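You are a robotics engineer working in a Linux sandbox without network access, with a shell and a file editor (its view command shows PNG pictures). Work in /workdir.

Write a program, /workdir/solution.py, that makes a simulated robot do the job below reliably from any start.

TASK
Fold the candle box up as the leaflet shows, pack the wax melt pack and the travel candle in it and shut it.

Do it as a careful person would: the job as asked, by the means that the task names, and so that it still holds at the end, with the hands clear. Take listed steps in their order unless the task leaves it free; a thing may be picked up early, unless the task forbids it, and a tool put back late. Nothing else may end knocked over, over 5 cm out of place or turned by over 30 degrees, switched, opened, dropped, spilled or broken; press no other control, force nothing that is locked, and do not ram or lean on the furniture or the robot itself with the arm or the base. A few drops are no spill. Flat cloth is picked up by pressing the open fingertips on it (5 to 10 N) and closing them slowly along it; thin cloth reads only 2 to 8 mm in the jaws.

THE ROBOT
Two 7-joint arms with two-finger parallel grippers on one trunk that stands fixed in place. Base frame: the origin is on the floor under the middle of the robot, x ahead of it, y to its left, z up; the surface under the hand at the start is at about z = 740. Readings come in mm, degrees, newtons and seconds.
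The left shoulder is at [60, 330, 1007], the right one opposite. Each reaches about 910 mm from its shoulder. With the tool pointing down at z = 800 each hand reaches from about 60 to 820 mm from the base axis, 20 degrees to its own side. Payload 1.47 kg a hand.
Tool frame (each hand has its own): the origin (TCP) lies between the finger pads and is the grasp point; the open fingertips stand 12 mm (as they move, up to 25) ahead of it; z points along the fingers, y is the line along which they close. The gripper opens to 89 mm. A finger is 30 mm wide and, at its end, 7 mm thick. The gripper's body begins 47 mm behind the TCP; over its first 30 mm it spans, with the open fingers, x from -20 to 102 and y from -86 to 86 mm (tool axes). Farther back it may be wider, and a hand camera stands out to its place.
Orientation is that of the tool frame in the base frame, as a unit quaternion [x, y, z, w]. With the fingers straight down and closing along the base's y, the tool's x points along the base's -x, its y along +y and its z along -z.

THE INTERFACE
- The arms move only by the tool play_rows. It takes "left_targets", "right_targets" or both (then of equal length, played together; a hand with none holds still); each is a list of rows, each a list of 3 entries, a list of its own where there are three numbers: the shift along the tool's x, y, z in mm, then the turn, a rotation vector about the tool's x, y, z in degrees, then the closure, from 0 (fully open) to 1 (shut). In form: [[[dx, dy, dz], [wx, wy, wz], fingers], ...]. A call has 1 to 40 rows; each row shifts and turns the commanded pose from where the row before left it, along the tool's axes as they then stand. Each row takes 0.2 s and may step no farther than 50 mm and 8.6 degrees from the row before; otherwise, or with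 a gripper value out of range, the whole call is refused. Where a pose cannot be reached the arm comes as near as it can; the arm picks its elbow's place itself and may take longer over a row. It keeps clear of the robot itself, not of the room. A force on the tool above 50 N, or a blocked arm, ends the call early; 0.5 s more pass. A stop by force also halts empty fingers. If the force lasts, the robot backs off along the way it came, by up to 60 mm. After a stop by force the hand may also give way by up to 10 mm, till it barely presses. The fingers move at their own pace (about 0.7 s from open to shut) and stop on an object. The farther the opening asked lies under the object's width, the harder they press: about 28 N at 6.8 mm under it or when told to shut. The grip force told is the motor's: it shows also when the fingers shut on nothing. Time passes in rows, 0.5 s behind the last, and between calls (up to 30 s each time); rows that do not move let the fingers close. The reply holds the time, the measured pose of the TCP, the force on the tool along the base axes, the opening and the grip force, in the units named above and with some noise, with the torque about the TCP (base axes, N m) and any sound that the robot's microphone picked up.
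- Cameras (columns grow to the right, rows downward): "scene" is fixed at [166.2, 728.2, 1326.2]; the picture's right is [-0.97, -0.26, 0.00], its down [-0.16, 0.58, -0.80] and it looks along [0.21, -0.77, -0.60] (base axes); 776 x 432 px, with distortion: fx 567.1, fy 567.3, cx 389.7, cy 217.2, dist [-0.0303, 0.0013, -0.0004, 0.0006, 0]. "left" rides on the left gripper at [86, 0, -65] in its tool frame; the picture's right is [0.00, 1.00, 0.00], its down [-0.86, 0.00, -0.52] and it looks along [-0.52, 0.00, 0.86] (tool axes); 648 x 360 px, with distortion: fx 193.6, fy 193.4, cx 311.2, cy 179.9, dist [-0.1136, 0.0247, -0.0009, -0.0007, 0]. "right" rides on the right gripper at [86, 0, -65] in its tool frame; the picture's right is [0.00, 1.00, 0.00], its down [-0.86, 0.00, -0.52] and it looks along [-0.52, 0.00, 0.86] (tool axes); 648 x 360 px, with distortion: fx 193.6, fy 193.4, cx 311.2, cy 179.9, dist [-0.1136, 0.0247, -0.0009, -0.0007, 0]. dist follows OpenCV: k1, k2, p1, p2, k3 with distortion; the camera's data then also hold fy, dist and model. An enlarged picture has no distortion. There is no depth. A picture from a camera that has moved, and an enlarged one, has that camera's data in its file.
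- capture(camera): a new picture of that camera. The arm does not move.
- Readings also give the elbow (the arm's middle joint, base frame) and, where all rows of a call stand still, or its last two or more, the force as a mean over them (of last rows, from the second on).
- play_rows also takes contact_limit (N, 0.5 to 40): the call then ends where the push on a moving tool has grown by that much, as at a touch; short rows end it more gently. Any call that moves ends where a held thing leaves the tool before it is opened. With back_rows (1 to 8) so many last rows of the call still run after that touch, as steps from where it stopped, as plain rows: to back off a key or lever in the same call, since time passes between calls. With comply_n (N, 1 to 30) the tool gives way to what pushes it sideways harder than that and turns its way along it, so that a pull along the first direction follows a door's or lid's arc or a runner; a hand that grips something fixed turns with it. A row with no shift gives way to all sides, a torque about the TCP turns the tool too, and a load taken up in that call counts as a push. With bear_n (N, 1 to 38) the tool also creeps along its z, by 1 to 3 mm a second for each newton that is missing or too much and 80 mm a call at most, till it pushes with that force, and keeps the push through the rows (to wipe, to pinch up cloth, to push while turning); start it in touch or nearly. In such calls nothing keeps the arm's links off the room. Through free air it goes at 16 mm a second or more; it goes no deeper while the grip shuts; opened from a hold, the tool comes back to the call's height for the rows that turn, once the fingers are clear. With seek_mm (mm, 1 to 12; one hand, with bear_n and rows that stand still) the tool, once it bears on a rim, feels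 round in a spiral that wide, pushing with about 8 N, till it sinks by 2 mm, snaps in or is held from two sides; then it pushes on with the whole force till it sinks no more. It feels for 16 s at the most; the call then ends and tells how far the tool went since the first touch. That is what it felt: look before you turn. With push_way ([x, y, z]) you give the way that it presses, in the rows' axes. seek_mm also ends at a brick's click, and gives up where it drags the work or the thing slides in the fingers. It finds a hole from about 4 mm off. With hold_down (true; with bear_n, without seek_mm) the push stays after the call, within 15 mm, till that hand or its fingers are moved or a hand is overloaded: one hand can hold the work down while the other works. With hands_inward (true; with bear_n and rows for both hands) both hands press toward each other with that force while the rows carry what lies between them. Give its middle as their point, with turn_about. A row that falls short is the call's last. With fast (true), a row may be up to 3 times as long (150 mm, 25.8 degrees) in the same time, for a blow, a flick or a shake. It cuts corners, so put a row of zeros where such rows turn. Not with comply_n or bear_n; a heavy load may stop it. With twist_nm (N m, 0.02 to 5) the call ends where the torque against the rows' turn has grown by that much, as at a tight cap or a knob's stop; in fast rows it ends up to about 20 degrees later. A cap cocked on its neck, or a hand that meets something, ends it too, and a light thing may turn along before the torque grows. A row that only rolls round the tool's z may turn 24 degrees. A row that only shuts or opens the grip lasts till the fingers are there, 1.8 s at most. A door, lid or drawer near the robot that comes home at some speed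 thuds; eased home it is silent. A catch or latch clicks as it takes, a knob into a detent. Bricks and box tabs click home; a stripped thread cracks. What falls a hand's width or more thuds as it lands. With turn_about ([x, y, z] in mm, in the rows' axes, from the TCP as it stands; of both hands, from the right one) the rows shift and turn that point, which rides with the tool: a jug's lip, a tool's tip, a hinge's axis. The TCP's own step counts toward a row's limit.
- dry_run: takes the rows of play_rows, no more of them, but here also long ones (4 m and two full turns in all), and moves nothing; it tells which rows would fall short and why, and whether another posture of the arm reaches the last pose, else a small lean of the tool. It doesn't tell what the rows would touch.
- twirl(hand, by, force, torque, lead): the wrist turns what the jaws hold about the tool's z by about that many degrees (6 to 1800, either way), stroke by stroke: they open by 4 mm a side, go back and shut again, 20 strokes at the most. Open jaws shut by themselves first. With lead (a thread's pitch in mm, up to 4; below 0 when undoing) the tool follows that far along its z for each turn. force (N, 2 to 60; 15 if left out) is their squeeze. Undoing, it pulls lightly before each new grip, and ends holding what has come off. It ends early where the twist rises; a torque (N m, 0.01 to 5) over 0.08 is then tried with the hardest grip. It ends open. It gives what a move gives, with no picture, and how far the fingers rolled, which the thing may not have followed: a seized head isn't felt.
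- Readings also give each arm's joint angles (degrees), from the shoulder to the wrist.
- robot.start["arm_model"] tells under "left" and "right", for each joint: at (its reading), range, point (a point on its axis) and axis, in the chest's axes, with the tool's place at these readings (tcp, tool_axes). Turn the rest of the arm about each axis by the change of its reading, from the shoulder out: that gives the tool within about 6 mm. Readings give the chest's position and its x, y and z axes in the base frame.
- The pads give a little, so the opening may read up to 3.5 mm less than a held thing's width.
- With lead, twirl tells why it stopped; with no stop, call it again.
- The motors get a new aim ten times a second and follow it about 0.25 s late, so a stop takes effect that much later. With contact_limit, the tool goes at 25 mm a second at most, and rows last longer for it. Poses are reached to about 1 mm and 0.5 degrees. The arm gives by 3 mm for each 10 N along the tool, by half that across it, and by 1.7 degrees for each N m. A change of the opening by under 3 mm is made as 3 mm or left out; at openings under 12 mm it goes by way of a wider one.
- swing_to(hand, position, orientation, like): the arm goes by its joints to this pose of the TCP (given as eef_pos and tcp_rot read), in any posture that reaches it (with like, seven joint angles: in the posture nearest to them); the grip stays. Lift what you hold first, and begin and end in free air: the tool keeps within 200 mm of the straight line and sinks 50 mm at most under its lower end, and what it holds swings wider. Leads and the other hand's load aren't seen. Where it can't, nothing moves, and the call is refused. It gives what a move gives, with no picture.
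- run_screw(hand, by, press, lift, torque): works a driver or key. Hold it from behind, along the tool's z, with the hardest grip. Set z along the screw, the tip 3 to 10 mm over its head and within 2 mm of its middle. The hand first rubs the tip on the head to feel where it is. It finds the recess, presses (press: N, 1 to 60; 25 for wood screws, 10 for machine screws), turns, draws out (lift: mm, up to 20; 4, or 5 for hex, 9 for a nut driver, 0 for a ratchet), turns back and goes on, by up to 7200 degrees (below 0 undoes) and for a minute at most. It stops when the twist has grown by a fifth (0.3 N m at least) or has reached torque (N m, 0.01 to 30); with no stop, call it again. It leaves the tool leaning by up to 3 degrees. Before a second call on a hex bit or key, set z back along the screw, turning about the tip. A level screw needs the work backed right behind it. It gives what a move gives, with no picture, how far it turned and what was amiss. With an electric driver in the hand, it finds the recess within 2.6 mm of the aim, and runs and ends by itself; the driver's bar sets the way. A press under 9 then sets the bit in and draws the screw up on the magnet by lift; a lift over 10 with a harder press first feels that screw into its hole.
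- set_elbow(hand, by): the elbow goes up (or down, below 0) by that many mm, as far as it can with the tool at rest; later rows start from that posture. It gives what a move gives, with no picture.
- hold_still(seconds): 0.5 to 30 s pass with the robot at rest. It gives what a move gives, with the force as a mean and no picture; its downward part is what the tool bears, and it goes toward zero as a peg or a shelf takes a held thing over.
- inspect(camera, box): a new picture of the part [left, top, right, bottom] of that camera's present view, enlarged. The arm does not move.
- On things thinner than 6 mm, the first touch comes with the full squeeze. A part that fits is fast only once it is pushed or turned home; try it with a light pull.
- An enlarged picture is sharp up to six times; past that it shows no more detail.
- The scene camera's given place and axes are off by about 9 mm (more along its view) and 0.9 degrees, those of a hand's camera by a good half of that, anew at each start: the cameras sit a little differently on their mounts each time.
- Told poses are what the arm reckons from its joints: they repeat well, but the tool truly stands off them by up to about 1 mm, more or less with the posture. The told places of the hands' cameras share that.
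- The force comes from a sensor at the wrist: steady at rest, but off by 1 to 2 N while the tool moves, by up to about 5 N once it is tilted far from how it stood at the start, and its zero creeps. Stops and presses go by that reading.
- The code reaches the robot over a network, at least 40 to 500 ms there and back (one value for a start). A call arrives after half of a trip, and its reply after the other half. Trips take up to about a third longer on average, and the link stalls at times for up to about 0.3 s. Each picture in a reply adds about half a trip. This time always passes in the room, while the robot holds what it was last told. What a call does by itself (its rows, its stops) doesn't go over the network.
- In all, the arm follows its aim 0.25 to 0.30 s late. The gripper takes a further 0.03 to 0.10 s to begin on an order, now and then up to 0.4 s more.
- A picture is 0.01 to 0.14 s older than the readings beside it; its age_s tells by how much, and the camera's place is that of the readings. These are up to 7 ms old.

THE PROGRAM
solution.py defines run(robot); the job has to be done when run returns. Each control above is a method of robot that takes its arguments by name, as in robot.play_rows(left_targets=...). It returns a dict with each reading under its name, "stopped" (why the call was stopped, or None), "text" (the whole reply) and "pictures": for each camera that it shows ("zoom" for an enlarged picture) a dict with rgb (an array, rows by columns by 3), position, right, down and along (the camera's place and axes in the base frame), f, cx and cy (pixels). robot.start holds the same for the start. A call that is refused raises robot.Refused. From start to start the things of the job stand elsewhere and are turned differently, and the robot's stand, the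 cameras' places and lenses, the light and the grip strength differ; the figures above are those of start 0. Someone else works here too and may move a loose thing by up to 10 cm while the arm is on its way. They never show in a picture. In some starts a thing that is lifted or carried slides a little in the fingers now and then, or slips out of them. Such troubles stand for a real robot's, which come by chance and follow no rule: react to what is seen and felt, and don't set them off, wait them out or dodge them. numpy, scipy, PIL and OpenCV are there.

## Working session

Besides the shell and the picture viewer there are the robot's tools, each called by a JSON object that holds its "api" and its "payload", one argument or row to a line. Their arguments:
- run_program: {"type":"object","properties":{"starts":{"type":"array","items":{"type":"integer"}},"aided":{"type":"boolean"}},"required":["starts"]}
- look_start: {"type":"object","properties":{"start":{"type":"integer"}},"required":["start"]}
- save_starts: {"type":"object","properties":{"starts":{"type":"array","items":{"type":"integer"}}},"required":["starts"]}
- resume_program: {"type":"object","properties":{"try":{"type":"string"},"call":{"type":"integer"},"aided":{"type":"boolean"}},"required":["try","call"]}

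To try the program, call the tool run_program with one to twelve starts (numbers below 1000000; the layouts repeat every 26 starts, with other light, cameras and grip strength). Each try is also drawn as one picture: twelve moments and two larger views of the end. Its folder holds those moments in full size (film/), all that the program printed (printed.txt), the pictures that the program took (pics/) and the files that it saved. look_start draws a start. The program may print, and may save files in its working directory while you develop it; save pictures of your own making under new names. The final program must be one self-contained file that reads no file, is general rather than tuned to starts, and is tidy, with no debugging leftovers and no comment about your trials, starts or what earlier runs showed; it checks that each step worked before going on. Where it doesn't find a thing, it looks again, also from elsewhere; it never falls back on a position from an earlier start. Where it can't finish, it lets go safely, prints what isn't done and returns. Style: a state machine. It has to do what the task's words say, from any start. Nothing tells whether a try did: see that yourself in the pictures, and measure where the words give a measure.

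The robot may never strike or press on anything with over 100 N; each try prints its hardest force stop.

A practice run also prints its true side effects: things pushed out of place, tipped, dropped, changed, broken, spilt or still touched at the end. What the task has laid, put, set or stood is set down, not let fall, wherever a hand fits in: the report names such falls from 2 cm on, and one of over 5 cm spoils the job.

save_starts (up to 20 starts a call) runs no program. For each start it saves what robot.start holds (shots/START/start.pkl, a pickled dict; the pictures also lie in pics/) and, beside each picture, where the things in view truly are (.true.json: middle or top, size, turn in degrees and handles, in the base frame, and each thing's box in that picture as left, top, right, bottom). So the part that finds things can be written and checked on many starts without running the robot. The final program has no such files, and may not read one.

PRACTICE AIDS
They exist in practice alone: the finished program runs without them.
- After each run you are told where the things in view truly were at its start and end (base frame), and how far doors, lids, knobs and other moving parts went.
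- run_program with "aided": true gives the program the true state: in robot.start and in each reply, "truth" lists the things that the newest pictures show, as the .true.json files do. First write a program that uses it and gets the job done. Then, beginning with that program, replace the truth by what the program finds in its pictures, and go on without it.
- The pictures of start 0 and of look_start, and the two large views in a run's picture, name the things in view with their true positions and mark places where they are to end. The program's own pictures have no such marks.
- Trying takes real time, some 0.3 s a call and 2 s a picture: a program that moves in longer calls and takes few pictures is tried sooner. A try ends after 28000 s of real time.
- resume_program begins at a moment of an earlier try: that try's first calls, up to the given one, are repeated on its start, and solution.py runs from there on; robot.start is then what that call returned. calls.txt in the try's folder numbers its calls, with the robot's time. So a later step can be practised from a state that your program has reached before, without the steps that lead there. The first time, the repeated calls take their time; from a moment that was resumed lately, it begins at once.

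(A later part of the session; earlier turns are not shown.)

```bash
cd /workdir; sed -n 1,420p src/p3_job.py
```

```text
# ---------------------------------------------------------------------------- the workbench

class Bench(Body):
    """The hands at the box: keeps track of it and turns box-frame places into waypoints."""

    def __init__(self, robot):
        super().__init__(robot)
        self.cameras = {}
        self.box = dict.fromkeys([*HINGES, "rise", "pitch"], 0.0)
        self.front, self.rear = self.hands
        self.items = {}
        self.edge = self.middle = self.region = self.snag = None

    def to_base(self, point):
        return vec(self.box["x"], self.box["y"], TABLE) + box_axes(self.box) @ point

    def to_box(self, point):
        return box_axes(self.box).T @ (point - self.to_base((0, 0, 0)))

    def along(self, *direction):
        return box_axes(self.box) @ direction

    def way(self, point, axes, width, offset=None):
        """The waypoint that has a point of the tool (else its tip's middle) at a point of the box."""
        offset = (0, 0, tip_depth(width)) if offset is None else offset
        return Way(self.to_base(point - axes @ offset),
                   box_axes(self.box) @ axes * (1, self.box["mirror"], 1), closure(width))

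    def pad_way(self, point, axes, width, side, x=0.0):
        """Likewise for the tip of the pad that lies toward one side."""
        return self.way(point, axes, width, (x, np.sign(axes[:, 1] @ side) * width / 2, tip_depth(width)))

    def pivoted(self, way, point, axis, angle):
        """A waypoint turned about a line of the box frame."""
        axes, centre = box_axes(self.box), self.to_base(point)
        spin = axes @ turn(axis, angle) @ axes.T
        return Way(centre + spin @ (way.position - centre), spin @ way.axes, way.closure)

    def tip(self, hand, x=0.0):
        return self.to_box(hand.position + hand.axes @ (x, 0, tip_depth(hand.width)))

    def push(self, hand):
        """The force that the hand exerts, in the box frame."""
        return -box_axes(self.box).T @ hand.force

    def view(self, hand, picture):
        if hand not in self.cameras:
            self.cameras[hand] = Camera(picture)
        return View(self.cameras[hand], picture, self.left.solids() + self.right.solids())

    def look(self, *hands):
        return [self.view(hand, self.call("capture", camera=hand.name)["pictures"][hand.name])
                for hand in hands or self.hands]

    def step_back(self):
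        """Lifts the hands that are in free air, for another view."""
        for hand in self.hands:
            if hand.position[2] > TABLE + 85:
                with suppress(Failed):
                    self.move(hand, hand.shifted(50 * UP))

    def locate(self, *forms, **loose):
        """Measures the box's place and the hinges named, which may be off by the degrees given.

        Of the forms given, it takes the one that matches best.
        """
        guesses = [{**self.box, **form} for form in forms] or [self.box]
        folded = [key for key in HINGES if any(guess[key] > 3 for guess in guesses)]
        spread = {"x": 12, "y": 12, "yaw": 6, "pitch": 0.3, "rise": 0.5, **dict.fromkeys(folded, 2.5), **loose}
        steps = {"x": 32, "y": 32, "yaw": 12, **{key: off for key, off in loose.items() if off > 5}}
        for _ in range(3):
            views = self.look()
            fit, guess = max(((fit_box(views, start, spread), guess) for guess in guesses
                              for start in (guess, match_box(views, guess, steps))),
                             key=lambda pair: pair[0].agreement.sum(axis=0) @ (3, -1))
            self.last = fit
            matched, telling = fit.agreement.sum(axis=0)
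            if matched > 0.6 * telling and max(fit.doubt[key] for key in ("x", "y", "yaw")) < 1:
                self.box = {**guess, **{key: fit.box[key] for key in ("x", "y", "yaw", *loose)}}
                return views
            self.step_back()
        raise Failed("the box was not to be made out")

    def end_of(self, hand):
        """The sign of Y on the side from which a hand comes."""
        return -1 if hand is self.front else 1

    def side_hands(self, y):
        """The hands for the near and the far side of a box at this y; the far one has less far to reach."""
        return self.hands[::-1] if y > 0 else self.hands

    def clear_stretch(self):
        """A y at which a finger has room beside the far edge."""
        things = [self.to_box(corner)[:2] for item, place in self.items.values()
                  for corner in placed(item.shape, place)]

        def room(y):
            return min([40] + [np.linalg.norm(thing - (-122, y)) for thing in things]) - abs(y - 5) / 20
        return max(range(-40, 46, 5), key=room)

    def work_place(self, best, nearest_edge, half_width):
        """Where to work on the box: between the cloths, at the best x that edge and items allow."""
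        mirror = self.box["mirror"]
        nearest_item = min((placed(item.shape, place)[:, 0].min() for item, place in self.items.values()),
                           default=self.edge + 250)
        return {"x": max(self.edge + nearest_edge, min(best, nearest_item - half_width - 10)),
                "y": self.middle + 45 * mirror, "yaw": 90.0 + 90 * mirror}

    def hold(self, hand, point, axes, force, height=2 * HALF):
        """Keeps a point pressed down with the shut fingers, and looks whether it is the right one."""
        self.move(hand, *(self.way((*point, height + z), axes, 0) for z in (55, 20, 9, 4)))
        self.bear(hand, force, -UP, stay=True)
        self.require(self.push(hand)[2] < -force / 2, "the holding hand found nothing to press on")
        self.locate()
        self.require(np.linalg.norm(self.tip(hand)[:2] - point) < 12, "the box has moved")

    def stand_on(self, hand, force, sideways):
        """Keeps a hand pressed down, its arm eased till it pushes sideways only as much as given."""
        self.bear(hand, force, -UP, stay=True)
        for _ in range(4):
            excess = self.push(hand)[:2] - sideways
            if np.linalg.norm(excess) < 1.5:
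                break
            self.bear(hand, force, -UP, 1.0, stay=True, shift=self.along(*-excess / 1.2, 0))

    def pinch(self, hand, way, thickness=2 * HALF):
        """Shuts the fingers and makes sure of what is between them."""
        self.move(hand, way._replace(closure=1.0))
        self.check_pinch(hand, thickness)

    def check_pinch(self, hand, thickness=2 * HALF):
        self.require(thickness - 1.5 < hand.width < thickness + 2,
                     f"the {hand.name} hand's fingers are {hand.width:.1f} mm apart, not {thickness:.1f}")

    def feel(self, hand, way_at, depth, direction, force, stiffness):
        """Goes deeper or back along a line till the hand pushes with about this force."""
        idle = self.push(hand) @ direction
        for _ in range(6):
            self.move(hand, *[way_at(depth)] * 2, step=4)
            missing = force - (self.push(hand) @ direction - idle)
            if abs(missing) < 1.2:
                return depth
            depth += np.clip(missing / stiffness, -4, 4)
        raise Failed("the finger did not find its touch")

    def let_go(self):
        """Sets down what is held, opens the fingers and takes both hands away, upward."""
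        for hand in self.hands:
            hand.aim_where_it_is()
            try:
                if hand.width > 40 and closure(hand.width) < hand.aim.closure - 0.02:
                    self.move(hand, hand.shifted(-70 * UP), contact_limit=3, step=4)
                if hand.position[2] < TABLE + 200:
                    width = min(hand.width + 12, OPEN) if hand.width > 1 else 0
                    self.move(hand, *[hand.shifted(width=width)] * 3)
                    self.move(hand, hand.shifted(-45 * hand.axes[:, 2]), step=12)
                self.rise(180, hand)
            except Failed as trouble:
                print(f"The {hand.name} hand could not draw back fully: {trouble}.")


def lid_frame(back, lid=0.0):
    """The lid's hinge, the direction along the lid and its inner face's normal."""
    angle = back + lid
    return (vec(0, FLOOR_Y + WALL * cosd(back), HALF + WALL * sind(back)),
            vec(0, cosd(angle), sind(angle)), vec(0, -sind(angle), cosd(angle)))


def lid_point(back, lid, x, along, inward):
    hinge, direction, normal = lid_frame(back, lid)
    return hinge + x * X + along * direction + inward * normal


# ---------------------------------------------------------------------------- the job

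class Job(Bench):
    """The states: each is a method that returns the name of the next one."""

    TRIES = 4
    AFTER_TROUBLE = {"fold_front_wall": "check_front_wall", "tuck_wings": "check_lid",
                     "raise_lid": "check_lid", "tuck_flap": "check_lid", "press_lid": "check_lid"}

    def run(self, state="survey"):
        tries = Counter()
        while state != "done":
            tries[state] += 1
            if tries[state] > self.TRIES * (3 if state.startswith("check") else 1):
                print(f"Not done: {state.replace('_', ' ')} and the steps after it.")
                return
            try:
                if state != "survey":
                    Rehearsal(self).plan(state)
                state = getattr(self, state)()
            except Failed as trouble:
                print(f"{state}: {trouble}.")
                self.let_go()
                state = self.AFTER_TROUBLE.get(state, state)
        print("The box is folded, packed and shut.")

    # -- finding things

    def survey(self):
        """Finds the blank and the items, and from the blank's views how the cameras sit."""
        pictures = self.readings.get("pictures") or {}
        at_start = all(hand.name in pictures for hand in self.hands)
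        sights = [[self.view(hand, pictures[hand.name]) for hand in self.hands] if at_start else self.look()]
        for swivel in (175, 270, 175, 90, 175, 270):
            match, x, y, _ = find_blank(sights[-1])
            self.spread_hands(*((x, y) if match > 0.4 else (440, 60)), swivel)
            sights = sights[-2:] + [self.look()]
            if len(sights) == 3 and swivel == 270 and self.calibrate(sum(sights, [])):
                break
        else:
            raise Failed("the blank was not found")
        views = sum(sights, [])
        mirror = self.box["mirror"] = 1 if cosd(self.box["yaw"]) < 0 else -1
        self.front, self.rear = self.hands[::mirror]
        self.edge, right, left = work_area(views, self.box)
        self.middle, self.snag = (left + right) / 2, find_snag(views, self.box)
        self.right.chain.elbow_room = 510 - self.middle
        x, y = PLAN[..., 0], PLAN[..., 1]
        self.region = (x > self.edge) & (x < self.edge + 400) & (y > right - 80) & (y < left + 100)
        for item in (WAX, CANDLE):
            place = find_item(item, views, self.region)
            if place:
                self.items[item.name] = item, place
        return "crease_near_side" if self.snag is None else "free_blank"

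    def spread_hands(self, x, y, swivel):
        """Poses both hands over a spot, their cameras turned so far from the robot by way of inboard."""
        ahead, apart, height = {90: (0, 190, 260), 175: (45, 165, 220), 270: (0, 120, 160)}[swivel]
        self.approach({hand: Way(vec(max(x, 420) + ahead, min(y, 90) + side * apart, TABLE + height),
                                 tool(180 + side * swivel), 0.0)
                       for hand, side in zip(self.hands, (1, -1))})

    def calibrate(self, views):
        """Fits the blank and both cameras' mounts to views of it; tells whether they all agree."""
        cameras = list(self.cameras.values())
        for camera in cameras:
            camera.error[:] = 0
        match, x, y, yaw = find_blank(views)
        guess = {**self.box, "x": x, "y": y, "yaw": yaw, "mirror": 1}
        fit = fit_box(views, guess, {"x": 20, "y": 20, "yaw": 6}, cameras, (14, 12, 9, 6, 4, 3, 3))
        self.box = fit.box
        return match > 0.3 and len(fit.agreement) > 4 and all(a > 0.6 * b for a, b in fit.agreement)

    def free_blank(self):
        """Holds the blank down and draws off the cloth in which its end lies."""
        x, y, _ = self.to_box(self.snag)
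        end = np.sign(y)
        hand, holder = (self.rear, self.front) if end > 0 else (self.front, self.rear)
        holding, spot = tool(180, 33, -90 * end), (np.clip(x, -50, 50), y - 32 * end)

        def at(out, height, width, aside=0):
            return self.way((x + aside, y + out * end, height), tool(90 * end, 12, 90 * end), width)
        self.approach({holder: self.way((spot[0], spot[1] - 50 * end, 110), holding, 0), hand: at(0, 120, 60)})
        self.locate()
        self.move(hand, at(0, 45, 60))
        self.move(hand, at(0, 5, 60), contact_limit=6, step=4)
        height = self.tip(hand)[2]
        self.move(hand, *(at(0, height, width) for width in (50, 40, 30, 20, 10, 0, 0)))
        self.move(hand, at(8, height + 8, 0), step=4)
        self.move(holder, *(self.way((spot[0], spot[1] - back * end, z), holding, 0) for back, z in ((30, 55), (5, 22), (0, 10))))
        self.bear(holder, 30, -UP, stay=True)
        height += 8
        for _ in range(3):
            while height < 120 and np.linalg.norm(hand.force) < 19 and not isinstance(self, Rehearsal):
                height += 6 if np.linalg.norm(hand.force) < 3 else 3
                self.move(hand, at(8 + height / 6, height, 0), step=3)
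            if height >= 120:
                break
            for out, aside in ((0, 25), (15, 0), (0, -25), (0, 0)):
                self.move(hand, at(8 + height / 6 + out, height, 0, aside), step=5)
        self.move(hand, *[at(40, height, 0)] * 2, *[at(40, height, 50)] * 3, at(40, 150, 60))
        self.move(holder, holder.shifted(self.along(0, -30 * end, 50)))
        self.rise(110, holder)
        self.look_for_snag()
        return "crease_near_side" if self.snag is None else "free_blank"

    def look_for_snag(self):
        self.snag = find_snag(self.locate(), self.box)

    # -- leaflet, step 2: the sides

    def crease_near_side(self):
        """Holds the near side flat and lifts the rest, so that the side then stands off the table."""
        holder, hand = self.side_hands(self.box["y"])
        y, camera = self.clear_stretch(), 90 * self.end_of(hand)
        holding, axes = tool(camera, 12, -camera / 2), tool(camera, 4, 180)
        self.approach({holder: self.way((88, y, 110), holding, 0), hand: self.way((-85, y, 110), axes, 70)})
        self.locate(near=8)
        self.hold(holder, (88, y), holding, 25)
        self.box.update(rise=max(self.box["near"], 0), near=0.0)
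        for _ in range(3):
            self.lift_far_edge(hand, axes, y)
            self.box["rise"] = 12.0
            self.locate(rise=8)
            if self.box["rise"] > 7:
                self.rise(100, holder)
                self.box.update(near=self.box["rise"], rise=0.0)
                return "fold_near_side"
        self.box.update(near=self.box["rise"], rise=0.0)
        raise Failed("the blank's far edge slid off the finger")

    def lift_far_edge(self, hand, axes, y):
        """Presses a pad against the far edge and takes it along, upward, by friction."""
        length = 2 * FLOOR_X + SIDE

        def at(radius, height, angle=0.0):
            point = (FLOOR_X - radius * cosd(angle), y, height + radius * sind(angle))
            return self.pad_way(point, axes, 70, -X)
        low = max(self.box["rise"] - 1.0, 0) if self.box["rise"] > 2 else 0
        self.move(hand, *(at(length + 8, z, low) for z in (45, 15, 6, 6)))
        height = 0 if low else -self.feel(hand, lambda depth: at(length + 8, -depth), -1, -UP, 2.5, 3.3)
        radius = length - self.feel(hand, lambda depth: at(length - depth, height, low), 4, X, 7.5, 1.3)
        self.move(hand, *(at(radius, height, angle) for angle in np.linspace(low, 36, 12)))
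        self.wait(1.5)
        self.move(hand, *(at(radius, height, angle) for angle in (32, 28, 24, 20)),
                  at(length + 18, height, 20), self.way((-90, y, 135), axes, 70))

    def fold_near_side(self):
        self.fold_side("near", 1, *self.side_hands(self.box["y"]), 0)
        return "crease_far_side"

    def near_wall(self, end, height, width):
        """A hand astride the near wall, its camera toward one end."""
        lean = 90 - self.box["near"] - 2
        point = vec(FLOOR_X, -10 * end, HALF) + height * vec(sind(lean), 0, cosd(lean))
        return self.way(point, tool(90 * end, lean, 0), width)

    def crease_far_side(self):
        """Slides the blank by its near wall into free room, then lifts it off the held far side."""
        goal = self.work_place(400, 90, 112)
        hand, holder = self.side_hands(goal["y"])
        end = self.end_of(holder)
        holding, spot, wall = tool(90 * end, 30, 180), (-86, 25 * end), partial(self.near_wall, end)
        self.approach({hand: wall(100, 30), holder: self.way((-70, 110 * end, 130), tool(90 * end, 10, 180), 0)})
        self.locate()
        self.move(hand, *(wall(height, 30) for height in (70, 45, 30, 17)))
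        self.pinch(hand, hand.aim)
        self.box.update(goal)
        self.play({hand: divide(hand.aim, wall(17, 0), 16),
                   holder: divide(holder.aim, self.way((-85, 60 * end, 110), tool(90 * end, 25, 180), 0), 16)})
        self.check_pinch(hand)
        self.locate()
        self.hold(holder, spot, holding, 22)
        grip = hand.aim

        def lifted(*angles):
            return [self.pivoted(grip, (-FLOOR_X, 0, HALF), -Y, angle) for angle in angles]
        self.move(hand, *lifted(*range(4, 39, 2)))
        self.wait(2)
        self.check_pinch(hand)
        self.move(hand, *lifted(*range(34, 13, -4)))
        self.move(holder, self.way((-85, 40 * end, 100), holding, 0))
        self.rise(100, holder)
        self.move(hand, *lifted(10, 6, 3, 0), *[grip._replace(closure=closure(30))] * 2, wall(100, 30))
        self.box["far"] = 15.0
        return "fold_far_side"

    def fold_far_side(self):
        holder, hand = self.side_hands(self.work_place(400, 90, 112)["y"])
        self.fold_side("far", -1, hand, holder, self.clear_stretch())
        return "fold_front_ears"

    def fold_side(self, name, side, hand, holder, y):
        """Runs a slanted pad under the side's edge and folds it well past upright, as it springs back."""
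        outward, slant, width, bite = side * X, 30, 22, 11
        end = self.end_of(hand)
        camera = -90 * side * end
        axes, holding = tool(camera, slant, 90 - 90 * side), tool(camera, 15, 90 + 90 * side)
        ramp = -axes[:, 2]
        lowest = 1 + PAD_THICKNESS * sind(slant)

        def beside(height):
            return self.pad_way((side * (FLOOR_X + SIDE + 7), y, height), axes, width, outward)

        def under(angle):
            across = cosd(angle) * outward + sind(angle) * UP
            edge = (vec(side * FLOOR_X, y, HALF) + SIDE * across
                    + HALF * (sind(angle) * outward - cosd(angle) * UP))
            if angle < 90 - slant:
                return self.pad_way(edge - ramp * min(bite, (edge[2] - lowest) / cosd(slant)), axes, width, outward)
            return self.pad_way(edge - bite * across, axes, width, outward)
        spot = (-side * 32, y - end * 10)
        self.approach({hand: beside(100), holder: self.way((*spot, 100), holding, 0)})
        self.locate(**{name: 8})
        self.hold(holder, spot, holding, 30)
        self.move(hand, beside(55), beside(20), beside(10), beside(lowest))
        self.move(hand, *map(under, np.linspace(12, 133, 28)), step=5)
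        self.wait(9)
        self.move(hand, *map(under, np.linspace(133, 62, 10)))
        self.move(hand, hand.shifted(self.along(*25 * ramp)))
        self.rise(110, hand, holder)
        self.box[name] = 77.0
        self.locate(**{name: 12})
        self.require(self.box[name] > 65, f"the {name} side stands at only {self.box[name]:.0f} degrees")

    # -- leaflet, step 3: the ears

    def fold_front_ears(self):
        self.fold_ears("front", -1, self.front, self.rear)
        return "fold_back_ears"

    def fold_back_ears(self):
        self.fold_ears("back", 1, self.rear, self.front)
        return "fold_front_wall"

    def fold_ears(self, name, end, hand, holder):
        """Pinches each ear from above and turns it about its hinge."""
        holding, spot = tool(-90 * end, 10, -90 * end), (0, -end * 128)

        def ear(side, angle, width, height=20, out=0):
            across = cosd(angle) * end * Y - sind(angle) * side * X
            point = vec(side * (FLOOR_X + out), end * EAR_Y, height) + 32 * across
            return self.way(point, frame(-UP, side * across), width)
        self.approach({holder: self.way((*spot, 110), holding, 0), hand: ear(1, 0, 30, 110)})
        self.locate()
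```

```bash
cd /workdir; sed -n 420,840p src/p3_job.py
```

```text
        self.locate()
        self.hold(holder, spot, holding, 18)
        for wall, side in (("near", 1), ("far", -1)):
            if self.box[f"{wall} {name} ear"] > 45:
                continue
            self.move(hand, *(ear(side, 0, 30, height, 6) for height in (90, 55, 40, 28, 20)))
            self.pinch(hand, ear(side, 0, 0))
            self.move(hand, *(ear(side, angle, 0) for angle in np.linspace(0, 142, 20)[1:]))
            self.wait(5)
            self.check_pinch(hand)
            self.box[f"{wall} {name} ear"] = 83.0
            self.move(hand, *(ear(side, angle, 0) for angle in np.linspace(142, 80, 9)[1:]),
                      *[ear(side, 80, 24)] * 3, ear(side, 80, 24, 90))
        self.rise(110, holder)

    # -- leaflet, steps 4 and 5: the front wall, rolled in over the ears

    def fold_front_wall(self):
        """Raises the front flap with a finger, rolls it over the ears and presses its tabs home."""
        front, rear = self.front, self.rear
        gripping, x = tool(90, 18, 90), -33

        def wall(lift, width, out=0):
            return self.way((FLOOR_X + out, 12, 9.6 + lift), gripping, width)

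        def finger(x, y, z, lean, side, back=0.0):
            return self.way((x, y, z), tool(180, lean, -90), 0, (0, side, tip_depth(0) - back))

        def heading(angle):
            return vec(-cosd(angle), sind(angle))

        def raising(angle, shift):
            point = (vec(shift - FLOOR_Y, HALF) + 87.3 * heading(angle) + HALF * heading(angle - 90)
                     - 15 * heading(max(angle, 60)))
            return finger(np.interp(angle, (45, 85), (20, x)), *point, np.interp(angle, (60, 90), (30, 15)), 13, 8.5)

        def rolling(angle, radius, *tool_point):
            point = (vec(-63, 40.3) + WALL_TOP * heading(min(angle, 140)) + radius * heading(angle)
                     + HALF * heading(angle - 90))
            return finger(x, *point, *tool_point)
        self.approach({front: finger(20, -170, 90, 30, 6.5), rear: wall(100, 30, 5)})
        self.locate()
        self.move(rear, wall(100, 30, 5), wall(45, 30, 5), wall(28, 30, 5), wall(14, 30, 4), wall(0, 30, 4))
        self.pinch(rear, wall(0, 0))
        self.box["near"] = 88.0
        self.locate()
        grip = rear.aim

        def lifted(height):
            return grip._replace(position=grip.position + height * UP)
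        if self.box["front"] < 30:
            self.move(rear, lifted(58), step=15)
            self.check_pinch(rear)
            self.move(front, finger(20, -170, 30, 30, 6.5))
            self.move(front, raising(22, -28), raising(22, -7), step=8)
            self.play({rear: [lifted(height) for height in (40, 20, 0)],
                       front: [raising(22, shift) for shift in (-6, -3, 1)]}, step=8)
        self.move(rear, lifted(-7))
        if self.box["inner"] < 40:
            self.move(front, *(raising(angle, 1) for angle in np.linspace(22, 90, 18)))
            self.move(front, *(rolling(angle, 27, np.interp(angle, (110, 170), (15, 0)), 6.5)
                               for angle in range(110, 181, 10)), step=3)
        else:
            self.move(front, finger(x, -66, 90, 0, -6.5), finger(x, -66, 60, 0, -6.5))
            self.move(front, finger(x, -66, 38, 0, -6.5), finger(x, -38, 38, 0, -6.5), step=2.5)
        self.move(front, rolling(184, 22, 0, -6.5),
                  *(rolling(angle, radius, 0, -6.5) for angle, radius in ((195, 24), (210, 27), (225, 31), (233, 35))),
                  step=2.5)
        self.move(front, *(rolling(angle, radius, 0, -13, 8.5)
                           for angle, radius in ((245, 25), (258, 25), (270, 25), (282, 26))), step=2)
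        self.move(front, *[finger(x, -50, 4.5, 0, 0)] * 3, step=3)
        self.bear(front, 13, self.along(0, -1, 0))
        self.stand_on(front, 32, (0, -4))
        self.move(rear, *[rear.shifted(width=26)] * 3, rear.shifted(75 * UP, 26))
        self.box.update(WALL_LOCKED, top=60, inner=118)
        self.box["x"], self.box["y"] = self.to_base((0, self.tip(front)[1] + 44, 0))[:2]
        pressing = tool(90, 33, 0)
        self.approach({rear: self.way((70, -40, 110), pressing, 0)})
        self.locate()
        self.move(rear, *(self.way((52, FRONT_MIDDLE, z), pressing, 0) for z in (85, 65, 52)))
        for force in (20, 32, 38):
            heard = self.bear(rear, force, -UP)["text"]
            if "click" in heard or self.tip(rear)[2] < 38:
                break
        self.move(rear, rear.shifted(50 * UP), step=12)
        self.move(front, front.shifted(self.along(0, 12, 18)), step=4)
        self.rise(130, front, rear)
        return "check_front_wall"

    def check_front_wall(self):
        """Looks whether the front wall stays up by itself."""
        self.approach({self.rear: self.way((0, 130, 170), tool(90), OPEN),
                       self.front: self.way((20, -100, 130), tool(180), OPEN)})
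        self.locate(WALL_LOCKED, WALL_CURLED, WALL_RAISED, WALL_FLAT, front=5)
        return "crease_lid" if self.box["front"] > 80 else "fold_front_wall"

    # -- leaflet, steps 6 and 7: the back wall, the wings and the flap

    def crease_lid(self):
        """Tips the box forward by its front wall, so that the other hand can pinch the lid's parts."""
        front, rear = self.front, self.rear
        foot, rest = (0, -65, 0), 50

        def tipped(way, tilt):
            return self.pivoted(way, foot, X, tilt)

        def wall(width, tilt=0, lift=0):
            return tipped(self.way((20, FRONT_MIDDLE, 16 + lift), tool(180), width), tilt)

        def wing(side, width, tilt, back, fold=0, away=0, lead=0):
            hinge, along, normal = lid_frame(back)
            across = cosd(fold) * side * X + sind(fold) * normal
            shaft = cosd(10) * along + sind(10) * across
            point = hinge + side * LID_X * X + 80 * along + 22 * across + away * shaft + lead * (normal + along / 3)
            return tipped(self.way(point, frame(-shaft, across), width), tilt)

        def flap(width, tilt, back, fold=0, away=0):
            hinge, along, normal = lid_frame(back)
            shaft = cosd(fold) * along + sind(fold) * normal
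            return tipped(self.way(hinge + LID * along + (8 + away) * shaft, frame(-shaft, -X), width), tilt)

        def together(*stations):
            moments = np.vstack([np.linspace(a, b, 7)[1:] for a, b in zip(stations, stations[1:])])
            self.play({front: [wall(0, tilt) for tilt in moments[:, 0]],
                       rear: [wing(-1, 0, tilt, back, fold, 0, lead) for tilt, back, fold, lead in moments]})

        def take(way_at):
            """Pinches a panel, coming from beyond its edge; way_at takes the opening and the distance."""
            self.move(rear, way_at(60, 10), step=20)
            self.move(rear, *[way_at(0, 0)] * 3)
            self.check_pinch(rear)
        self.approach({rear: self.way((0, 260, 240), tool(90), 60)})
        self.approach({front: wall(34, 0, 110)})
        self.locate(**{key: 12 for key in ("back", "near wing", "far wing", "flap") if self.box[key] > 3})
        self.move(front, *(wall(34, 0, lift) for lift in (60, 36, 24, 12, 0)))
        self.pinch(front, front.aim, 9.4)
        self.box.update(self.work_place(440, 130, 95))
        back, fold = self.box["back"], self.box["far wing"]
        tilt = 45 - back / 2
        self.move(front, *divide(front.aim, wall(0), 6), *(wall(0, angle) for angle in np.linspace(0, tilt, 10)))
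        self.check_pinch(front, 9.4)
        self.approach({rear: wing(-1, 60, tilt, back, fold, 90)})
        take(lambda width, away: wing(-1, width, tilt, back, fold, away))
        self.box["back"] = 46.0
        together((tilt, back, fold, 0), (25, max(back, 20), fold, 5), (5, 55, fold, 7), (5, 92, fold, 7))
        self.wait(5)
        together((5, 92, fold, 7), (20, rest, fold, 0))
        for side, name in ((-1, "far wing"), (1, "near wing")):
            fold = self.box[name]
            if side > 0:
                self.move(rear, *(wing(side, 60, 20, rest, angle, 90) for angle in np.linspace(90, fold, 3)))
                self.approach({rear: rear.aim})
                take(lambda width, away: wing(1, width, 20, rest, fold, away))
            self.box[name] = 51.0
            self.move(rear, *(wing(side, 0, 20, rest, angle) for angle in np.linspace(fold, 96, 15)[1:]))
            self.check_pinch(rear)
            self.move(rear, *(wing(side, 0, 20, rest, angle) for angle in np.linspace(96, 51, 8)[1:]),
                      *[wing(side, 30, 20, rest, 51)] * 3, wing(side, 30, 20, rest, 51, 90),
                      wing(side, 60, 20, rest, 90, 90))
        fold = self.box["flap"]
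        self.move(rear, flap(60, 20, rest, fold, 55))
        take(lambda width, away: flap(width, 20, rest, fold, away))
        tilts = np.linspace(20, 0, 6)[1:]
        self.play({front: [wall(0, tilt) for tilt in tilts],
                   rear: [flap(0, tilt, rest, max(fold, 20 - tilt)) for tilt in tilts]})
        self.move(front, *[wall(34)] * 3, wall(34, 0, 60), self.way((20, -220, 150), tool(180), 34))
        self.box["flap"] = 54.0
        self.move(rear, *(flap(0, 0, *pair) for pair in np.linspace((rest, max(fold, 20)), (22, 100), 14)))
        self.wait(2)
        self.check_pinch(rear)
        self.move(rear, *(flap(0, 0, *pair) for pair in np.linspace((22, 100), (rest, 54), 9)),
                  *[flap(40, 0, rest, 54)] * 3, flap(40, 0, rest, 54, 70))
        self.rise(260, rear)
        self.locate(back=10, lid=8, flap=8)
        self.require(self.box["back"] > 30 and self.box["flap"] > 35, "the lid's folds did not take")
        return "pack_wax"

    # -- packing

    def pack_wax(self):
        self.pack(WAX)
        return "pack_candle"

    def pack_candle(self):
        self.pack(CANDLE)
        return "make_room" if self.box["x"] < 425 else "tuck_wings"

    def seek(self, item, views):
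        place = find_item(item, views, self.region)
        for _ in range(2):
            if not place:
                self.step_back()
                place = find_item(item, self.look(), self.region)
        if not place:
            raise Failed(f"the {item.name} was not found")
        self.items[item.name] = item, place
        return place

    def pack(self, item):
        """Carries an item, low over the table and round the raised lid, to its slot."""
        place = self.items[item.name][1] if item.name in self.items else self.seek(item, self.look())
        hand, other = self.hands if place["y"] > self.box["y"] else self.hands[::-1]
        firm, slack, wide, low, carry = item.width - 4, item.width + 6, 80, 8, 56
        slot = item.route[-1]

        def at(spot, height, camera, width):
            return self.way((*spot, height), tool(camera), width, (0, 0, tip_depth(item.width)))

        def grasp_of(place):
            spot = self.to_box(vec(place["x"], place["y"], TABLE))[:2]
            across = self.box["mirror"] * (place["yaw"] - self.box["yaw"]) + 90
            camera = item.camera + (across - item.camera + 90) % 180 - 90 if item is WAX else item.camera
            return spot, camera

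        def check_hold(trouble):
            self.require(abs(hand.width - item.width) < 2.5, f"the {item.name} {trouble}")
        spot, camera = grasp_of(place)
        aside = (0, -220, 200) if other is self.front else (0, 270, 230)
        self.approach({other: other.aim._replace(position=self.to_base(aside))})
        self.approach({hand: at(spot, 185, camera, wide)})
        self.locate()
        for height in (90, 90, 45):
            self.move(hand, at(spot, height, camera, wide))
            before, (spot, camera) = spot, grasp_of(self.seek(item, self.look(hand)))
        self.require(np.linalg.norm(spot - before) < 12, f"the {item.name} has moved")
        self.move(hand, at(spot, 42, camera, wide))
        self.move(hand, at(spot, low, camera, wide), contact_limit=8, step=5)
        self.require(self.tip(hand)[2] < 20, f"a finger landed on the {item.name}")
        self.move(hand, *[at(spot, low, camera, firm)] * 4)
        self.move(hand, at(spot, carry, camera, firm), step=13)
        check_hold("is not in the fingers")
        self.move(hand, at((min(spot[0], -170), spot[1]), carry, camera, firm),
                  *(at(point, carry, item.camera, firm) for point in item.route))
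        check_hold("slipped out")
        self.move(hand, at(slot, low - 2, item.camera, firm), contact_limit=3, step=4)
        self.require(self.tip(hand)[2] < 22, f"the {item.name} did not reach the floor")
        self.move(hand, *[hand.shifted(width=slack)] * 3)
        self.move(hand, at(slot, 70, item.camera, slack), step=20)
        self.move(hand, at(slot, 120, item.camera, OPEN))
        self.check_packed(item, hand)
        self.rise(200, hand)

    def check_packed(self, item, hand):
        place = find_item(item, self.look(hand), self.region, TABLE + 2 * HALF)
        self.require(place, f"the {item.name} is not to be seen in the box")
        self.items[item.name] = item, place
        reach = np.abs([self.to_box(corner) for corner in placed(item.shape, place)]).max(axis=0)
        self.require(reach[0] < FLOOR_X and reach[1] < FLOOR_Y, f"the {item.name} is not in the box")

    # -- leaflet, step 8: shutting

    def make_room(self):
        """Slides the box away from the robot, where the wrists can lean round it."""
        front = self.front

        def wall(width, height):
            return self.way((34, FRONT_MIDDLE, height), tool(180), width)
        self.approach({self.rear: self.rear.aim._replace(position=self.to_base((0, 270, 230)))})
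        self.approach({front: wall(28, 125)})
        self.locate()
        self.move(front, *(wall(28, height) for height in (76, 52, 40, 28, 20)))
        self.pinch(front, front.aim, 9.4)
        self.box.update(x=450.0, yaw=90.0 + 90 * self.box["mirror"])
        self.move(front, wall(0, 20), step=10)
        self.move(front, *[wall(28, 20)] * 3, wall(28, 110))
        return "tuck_wings"

    def on_lid(self, back, lid, squeeze, lean, gap=-1.0):
        """The rear hand with one finger on the lid's back and the other beside the far wing."""
        point = lid_point(back, lid, 15 + squeeze, 86, -HALF - gap)
        return self.pad_way(point, turn(X, -lean) @ tool(90, 15, 180), 80, X, -PAD_HALF_WIDTH)

    def tuck_wings(self):
        """Swings the lid over and holds both wings in while they enter between the sides."""
        front, rear = self.front, self.rear
        holding = turn(X, 35) @ tool(180)

        def at_wing(opening, x, inward=18, along=76):
            return self.way(lid_point(90, 90 - opening, x, along, inward), turn(X, 15) @ tool(180, 25, 0), 0,
                            (PAD_HALF_WIDTH, 0, tip_depth(0)))

        def behind(y, z):
            way = self.on_lid(self.box["back"], self.box["lid"], -19, 50, 25)
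            return way._replace(position=way.position + self.along(0, y, z))
        self.approach({rear: self.way((0, 270, 230), tool(90), 80)})
        self.approach({front: self.way((45, -58, 130), holding, 0), rear: behind(110, 90)})
        self.locate(back=8, lid=8)
        self.hold(front, (45, -57), holding, 10, 46)
        back, lid = self.box["back"], self.box["lid"]
        self.move(rear, behind(70, 20), behind(0, 0))
        self.move(rear, self.on_lid(back, lid, -19, 50, 0), step=8)
        self.move(rear, *(self.on_lid(angle, lid, -19, lean, 0) for angle, lean in np.linspace((back, 50), (92, 44), 14)),
                  *(self.on_lid(92, angle, -19, 44, 0) for angle in np.linspace(lid, 38, 7)), self.on_lid(92, 38, -19, 44))
        self.move(front, self.way((60, -80, 65), holding, 0), self.way((125, -80, 80), holding, 0))
        self.rise(90, front)
        self.move(front, at_wing(52, 105), at_wing(52, 94), at_wing(52, 83))
        self.play({rear: [self.on_lid(92, 38, squeeze, 44) for squeeze in (-12, -6, 0, 0)],
                   front: [at_wing(52, 62.5 - squeeze) for squeeze in (-12, -6, 0, 0)]}, step=3)
        openings = np.linspace(46, 26, 9)
        self.play({rear: [self.on_lid(91, 89 - opening, 0, min(44, opening + 2)) for opening in openings],
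                   front: [at_wing(opening, 62.5) for opening in openings]}, step=4)
        self.play({rear: [self.on_lid(91, 63, -15, 28)], front: [at_wing(26, 80)]}, step=4)
        self.move(front, at_wing(26, 110), at_wing(26, 110, -70, 130))
        self.move(rear, self.on_lid(91, 63, -18, 28), *[self.on_lid(91, 69, -18, 22)] * 3, step=4)
        self.wait(6)
        self.move(rear, rear.shifted(self.along(-6, 4, 12)), step=3)
        self.move(rear, rear.shifted(self.along(-10, 30, 50)))
        return "check_lid"

    def check_lid(self):
        """Looks from the front and from the side how far the box is shut, and names the step that is due."""
        self.approach({self.front: self.way((0, -130, 140), tool(-90), OPEN),
                       self.rear: self.way((-80, 110, 190), tool(135), OPEN)})
        self.locate(SPRUNG_OPEN, WINGS_IN, FLAP_OUTSIDE, FLAP_IN, back=8, lid=8)
        opening = 180 - self.box["back"] - self.box["lid"]
        if opening < 3:
            return "done"
        if self.box["near wing"] < 80:
            return "tuck_wings"
        if self.box["flap"] < 80:
            return "tuck_flap" if opening > 17 else "raise_lid"
        return "press_lid"

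    def at_back(self, y, z=36):
        """The rear hand with a fingertip's edge behind the box."""
        return self.way((0, y, z), tool(90, 30, 90), 0, FINGER_EDGE)

    def raise_lid(self):
        """Lifts the lid by its flap, so that the flap can swing over the front wall."""
        front, rear = self.front, self.rear

        def under_flap(y, z):
            return self.way((0, y, z), tool(180, 40, -90), 0, (0, PAD_THICKNESS, tip_depth(0)))
        self.approach({front: under_flap(-110, 120), rear: self.at_back(120, 130)})
        self.locate()
        self.play({rear: [self.at_back(110, 110), self.at_back(85)],
                   front: [under_flap(-105, 90), under_flap(-95, 24)]})
        self.play({rear: [self.at_back(65)], front: [under_flap(-68, 24)]}, step=5)
        self.move(front, under_flap(-68, 49), step=3)
        self.play({rear: [self.at_back(85)], front: [under_flap(-95, 49)]}, step=8)
        self.rise(130, front, rear)
        return "check_lid"

    def tuck_flap(self):
        """Folds the flap in with a fingertip on its face, which then takes it down behind the front wall."""
        front, rear = self.front, self.rear
        _, ahead, level = lid_point(self.box["back"], self.box["lid"], 0, LID, 0)

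        def at_flap(y, z):
            return self.way((0, y, z), tool(-90, 5, 90), 0, FINGER_EDGE)
        self.approach({front: at_flap(-100, 150), rear: self.at_back(120, 130)})
        self.locate()
        self.play({rear: [self.at_back(110, 110), self.at_back(85)],
                   front: [at_flap(-100, 130), at_flap(-88, level - 9)]})
        self.move(rear, self.at_back(61), step=4)
        self.move(front, at_flap(ahead - 22, level - 9), step=5)
        self.play({front: [at_flap(ahead + y, level - z) for y, z in ((-14, 12), (-8, 14), (-2, 15), (-2, 15))],
                   rear: [self.at_back(y) for y in (59, 55, 50, 50)]}, step=2)
        self.bear(rear, 11, self.along(0, -1, 0), 1.6, stay=True)
        self.move(front, at_flap(ahead - 2, 60), step=1.5)
        self.require(self.push(front)[2] > -12, "the flap has landed on the front wall")
        self.move(front, *[at_flap(ahead - 2, 42)] * 2, step=1.5)
        flap, back = (self.tip(hand, FINGER_EDGE[0])[1] for hand in (front, rear))
        self.play({front: [at_flap(flap - 4, 44), at_flap(flap - 14, 48)],
                   rear: [self.at_back(back + 12), self.at_back(back + 25)]}, step=4)
        self.rise(130, front, rear)
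        self.box["x"], self.box["y"] = self.to_base((0, back - 65, 0))[:2]
        return "check_lid"

    def press_lid(self):
        """Presses the lid down till it lies level with the walls."""
        def at(height):
            return self.way((0, -33, height), tool(-90), 0)
        self.approach({self.front: at(100)})
        self.move(self.front, at(65))
        self.move(self.front, at(39.5), step=3)
        self.wait(8)
        self.move(self.front, at(50), step=3)
        self.rise(140, self.front)
        return "check_lid"


class Rehearsal(Job):
    """Goes through a state without the robot, to learn the waypoints that follow each approach."""

    def __init__(self, job):
        vars(self).update(copy.deepcopy(vars(job), {id(job.robot): None, id(job.cameras): None}))
        self.job = job

    def plan(self, state):
        self.script = self.job.script = []
        getattr(self, state)()

    def play(self, paths, approaching=(), **options):
        for ways in zip(*paths.values()):
            for hand, way in zip(paths, ways):
                hand.aim = way
                self.readings[hand.name + "_eef_pos"] = way.position
                self.readings[hand.name + "_tcp_rot"] = Rotation.from_matrix(way.axes).as_quat()
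            self.script.append(Moment({hand.name: hand.aim for hand in self.hands}, approaching))
        return {"text": ""}

    def approach(self, hovers):
        self.play({hand: [hover] for hand, hover in hovers.items()}, [hand.name for hand in hovers])

    def feel(self, hand, way_at, depth, *_):
        return depth

    def seek(self, item, views):
        return self.items[item.name][1] if item.name in self.items else self.box

    def skip(self, *_, **__):
        return []

    wait = require = look = locate = check_packed = look_for_snag = skip


def run(robot):
    Job(robot).run()
```

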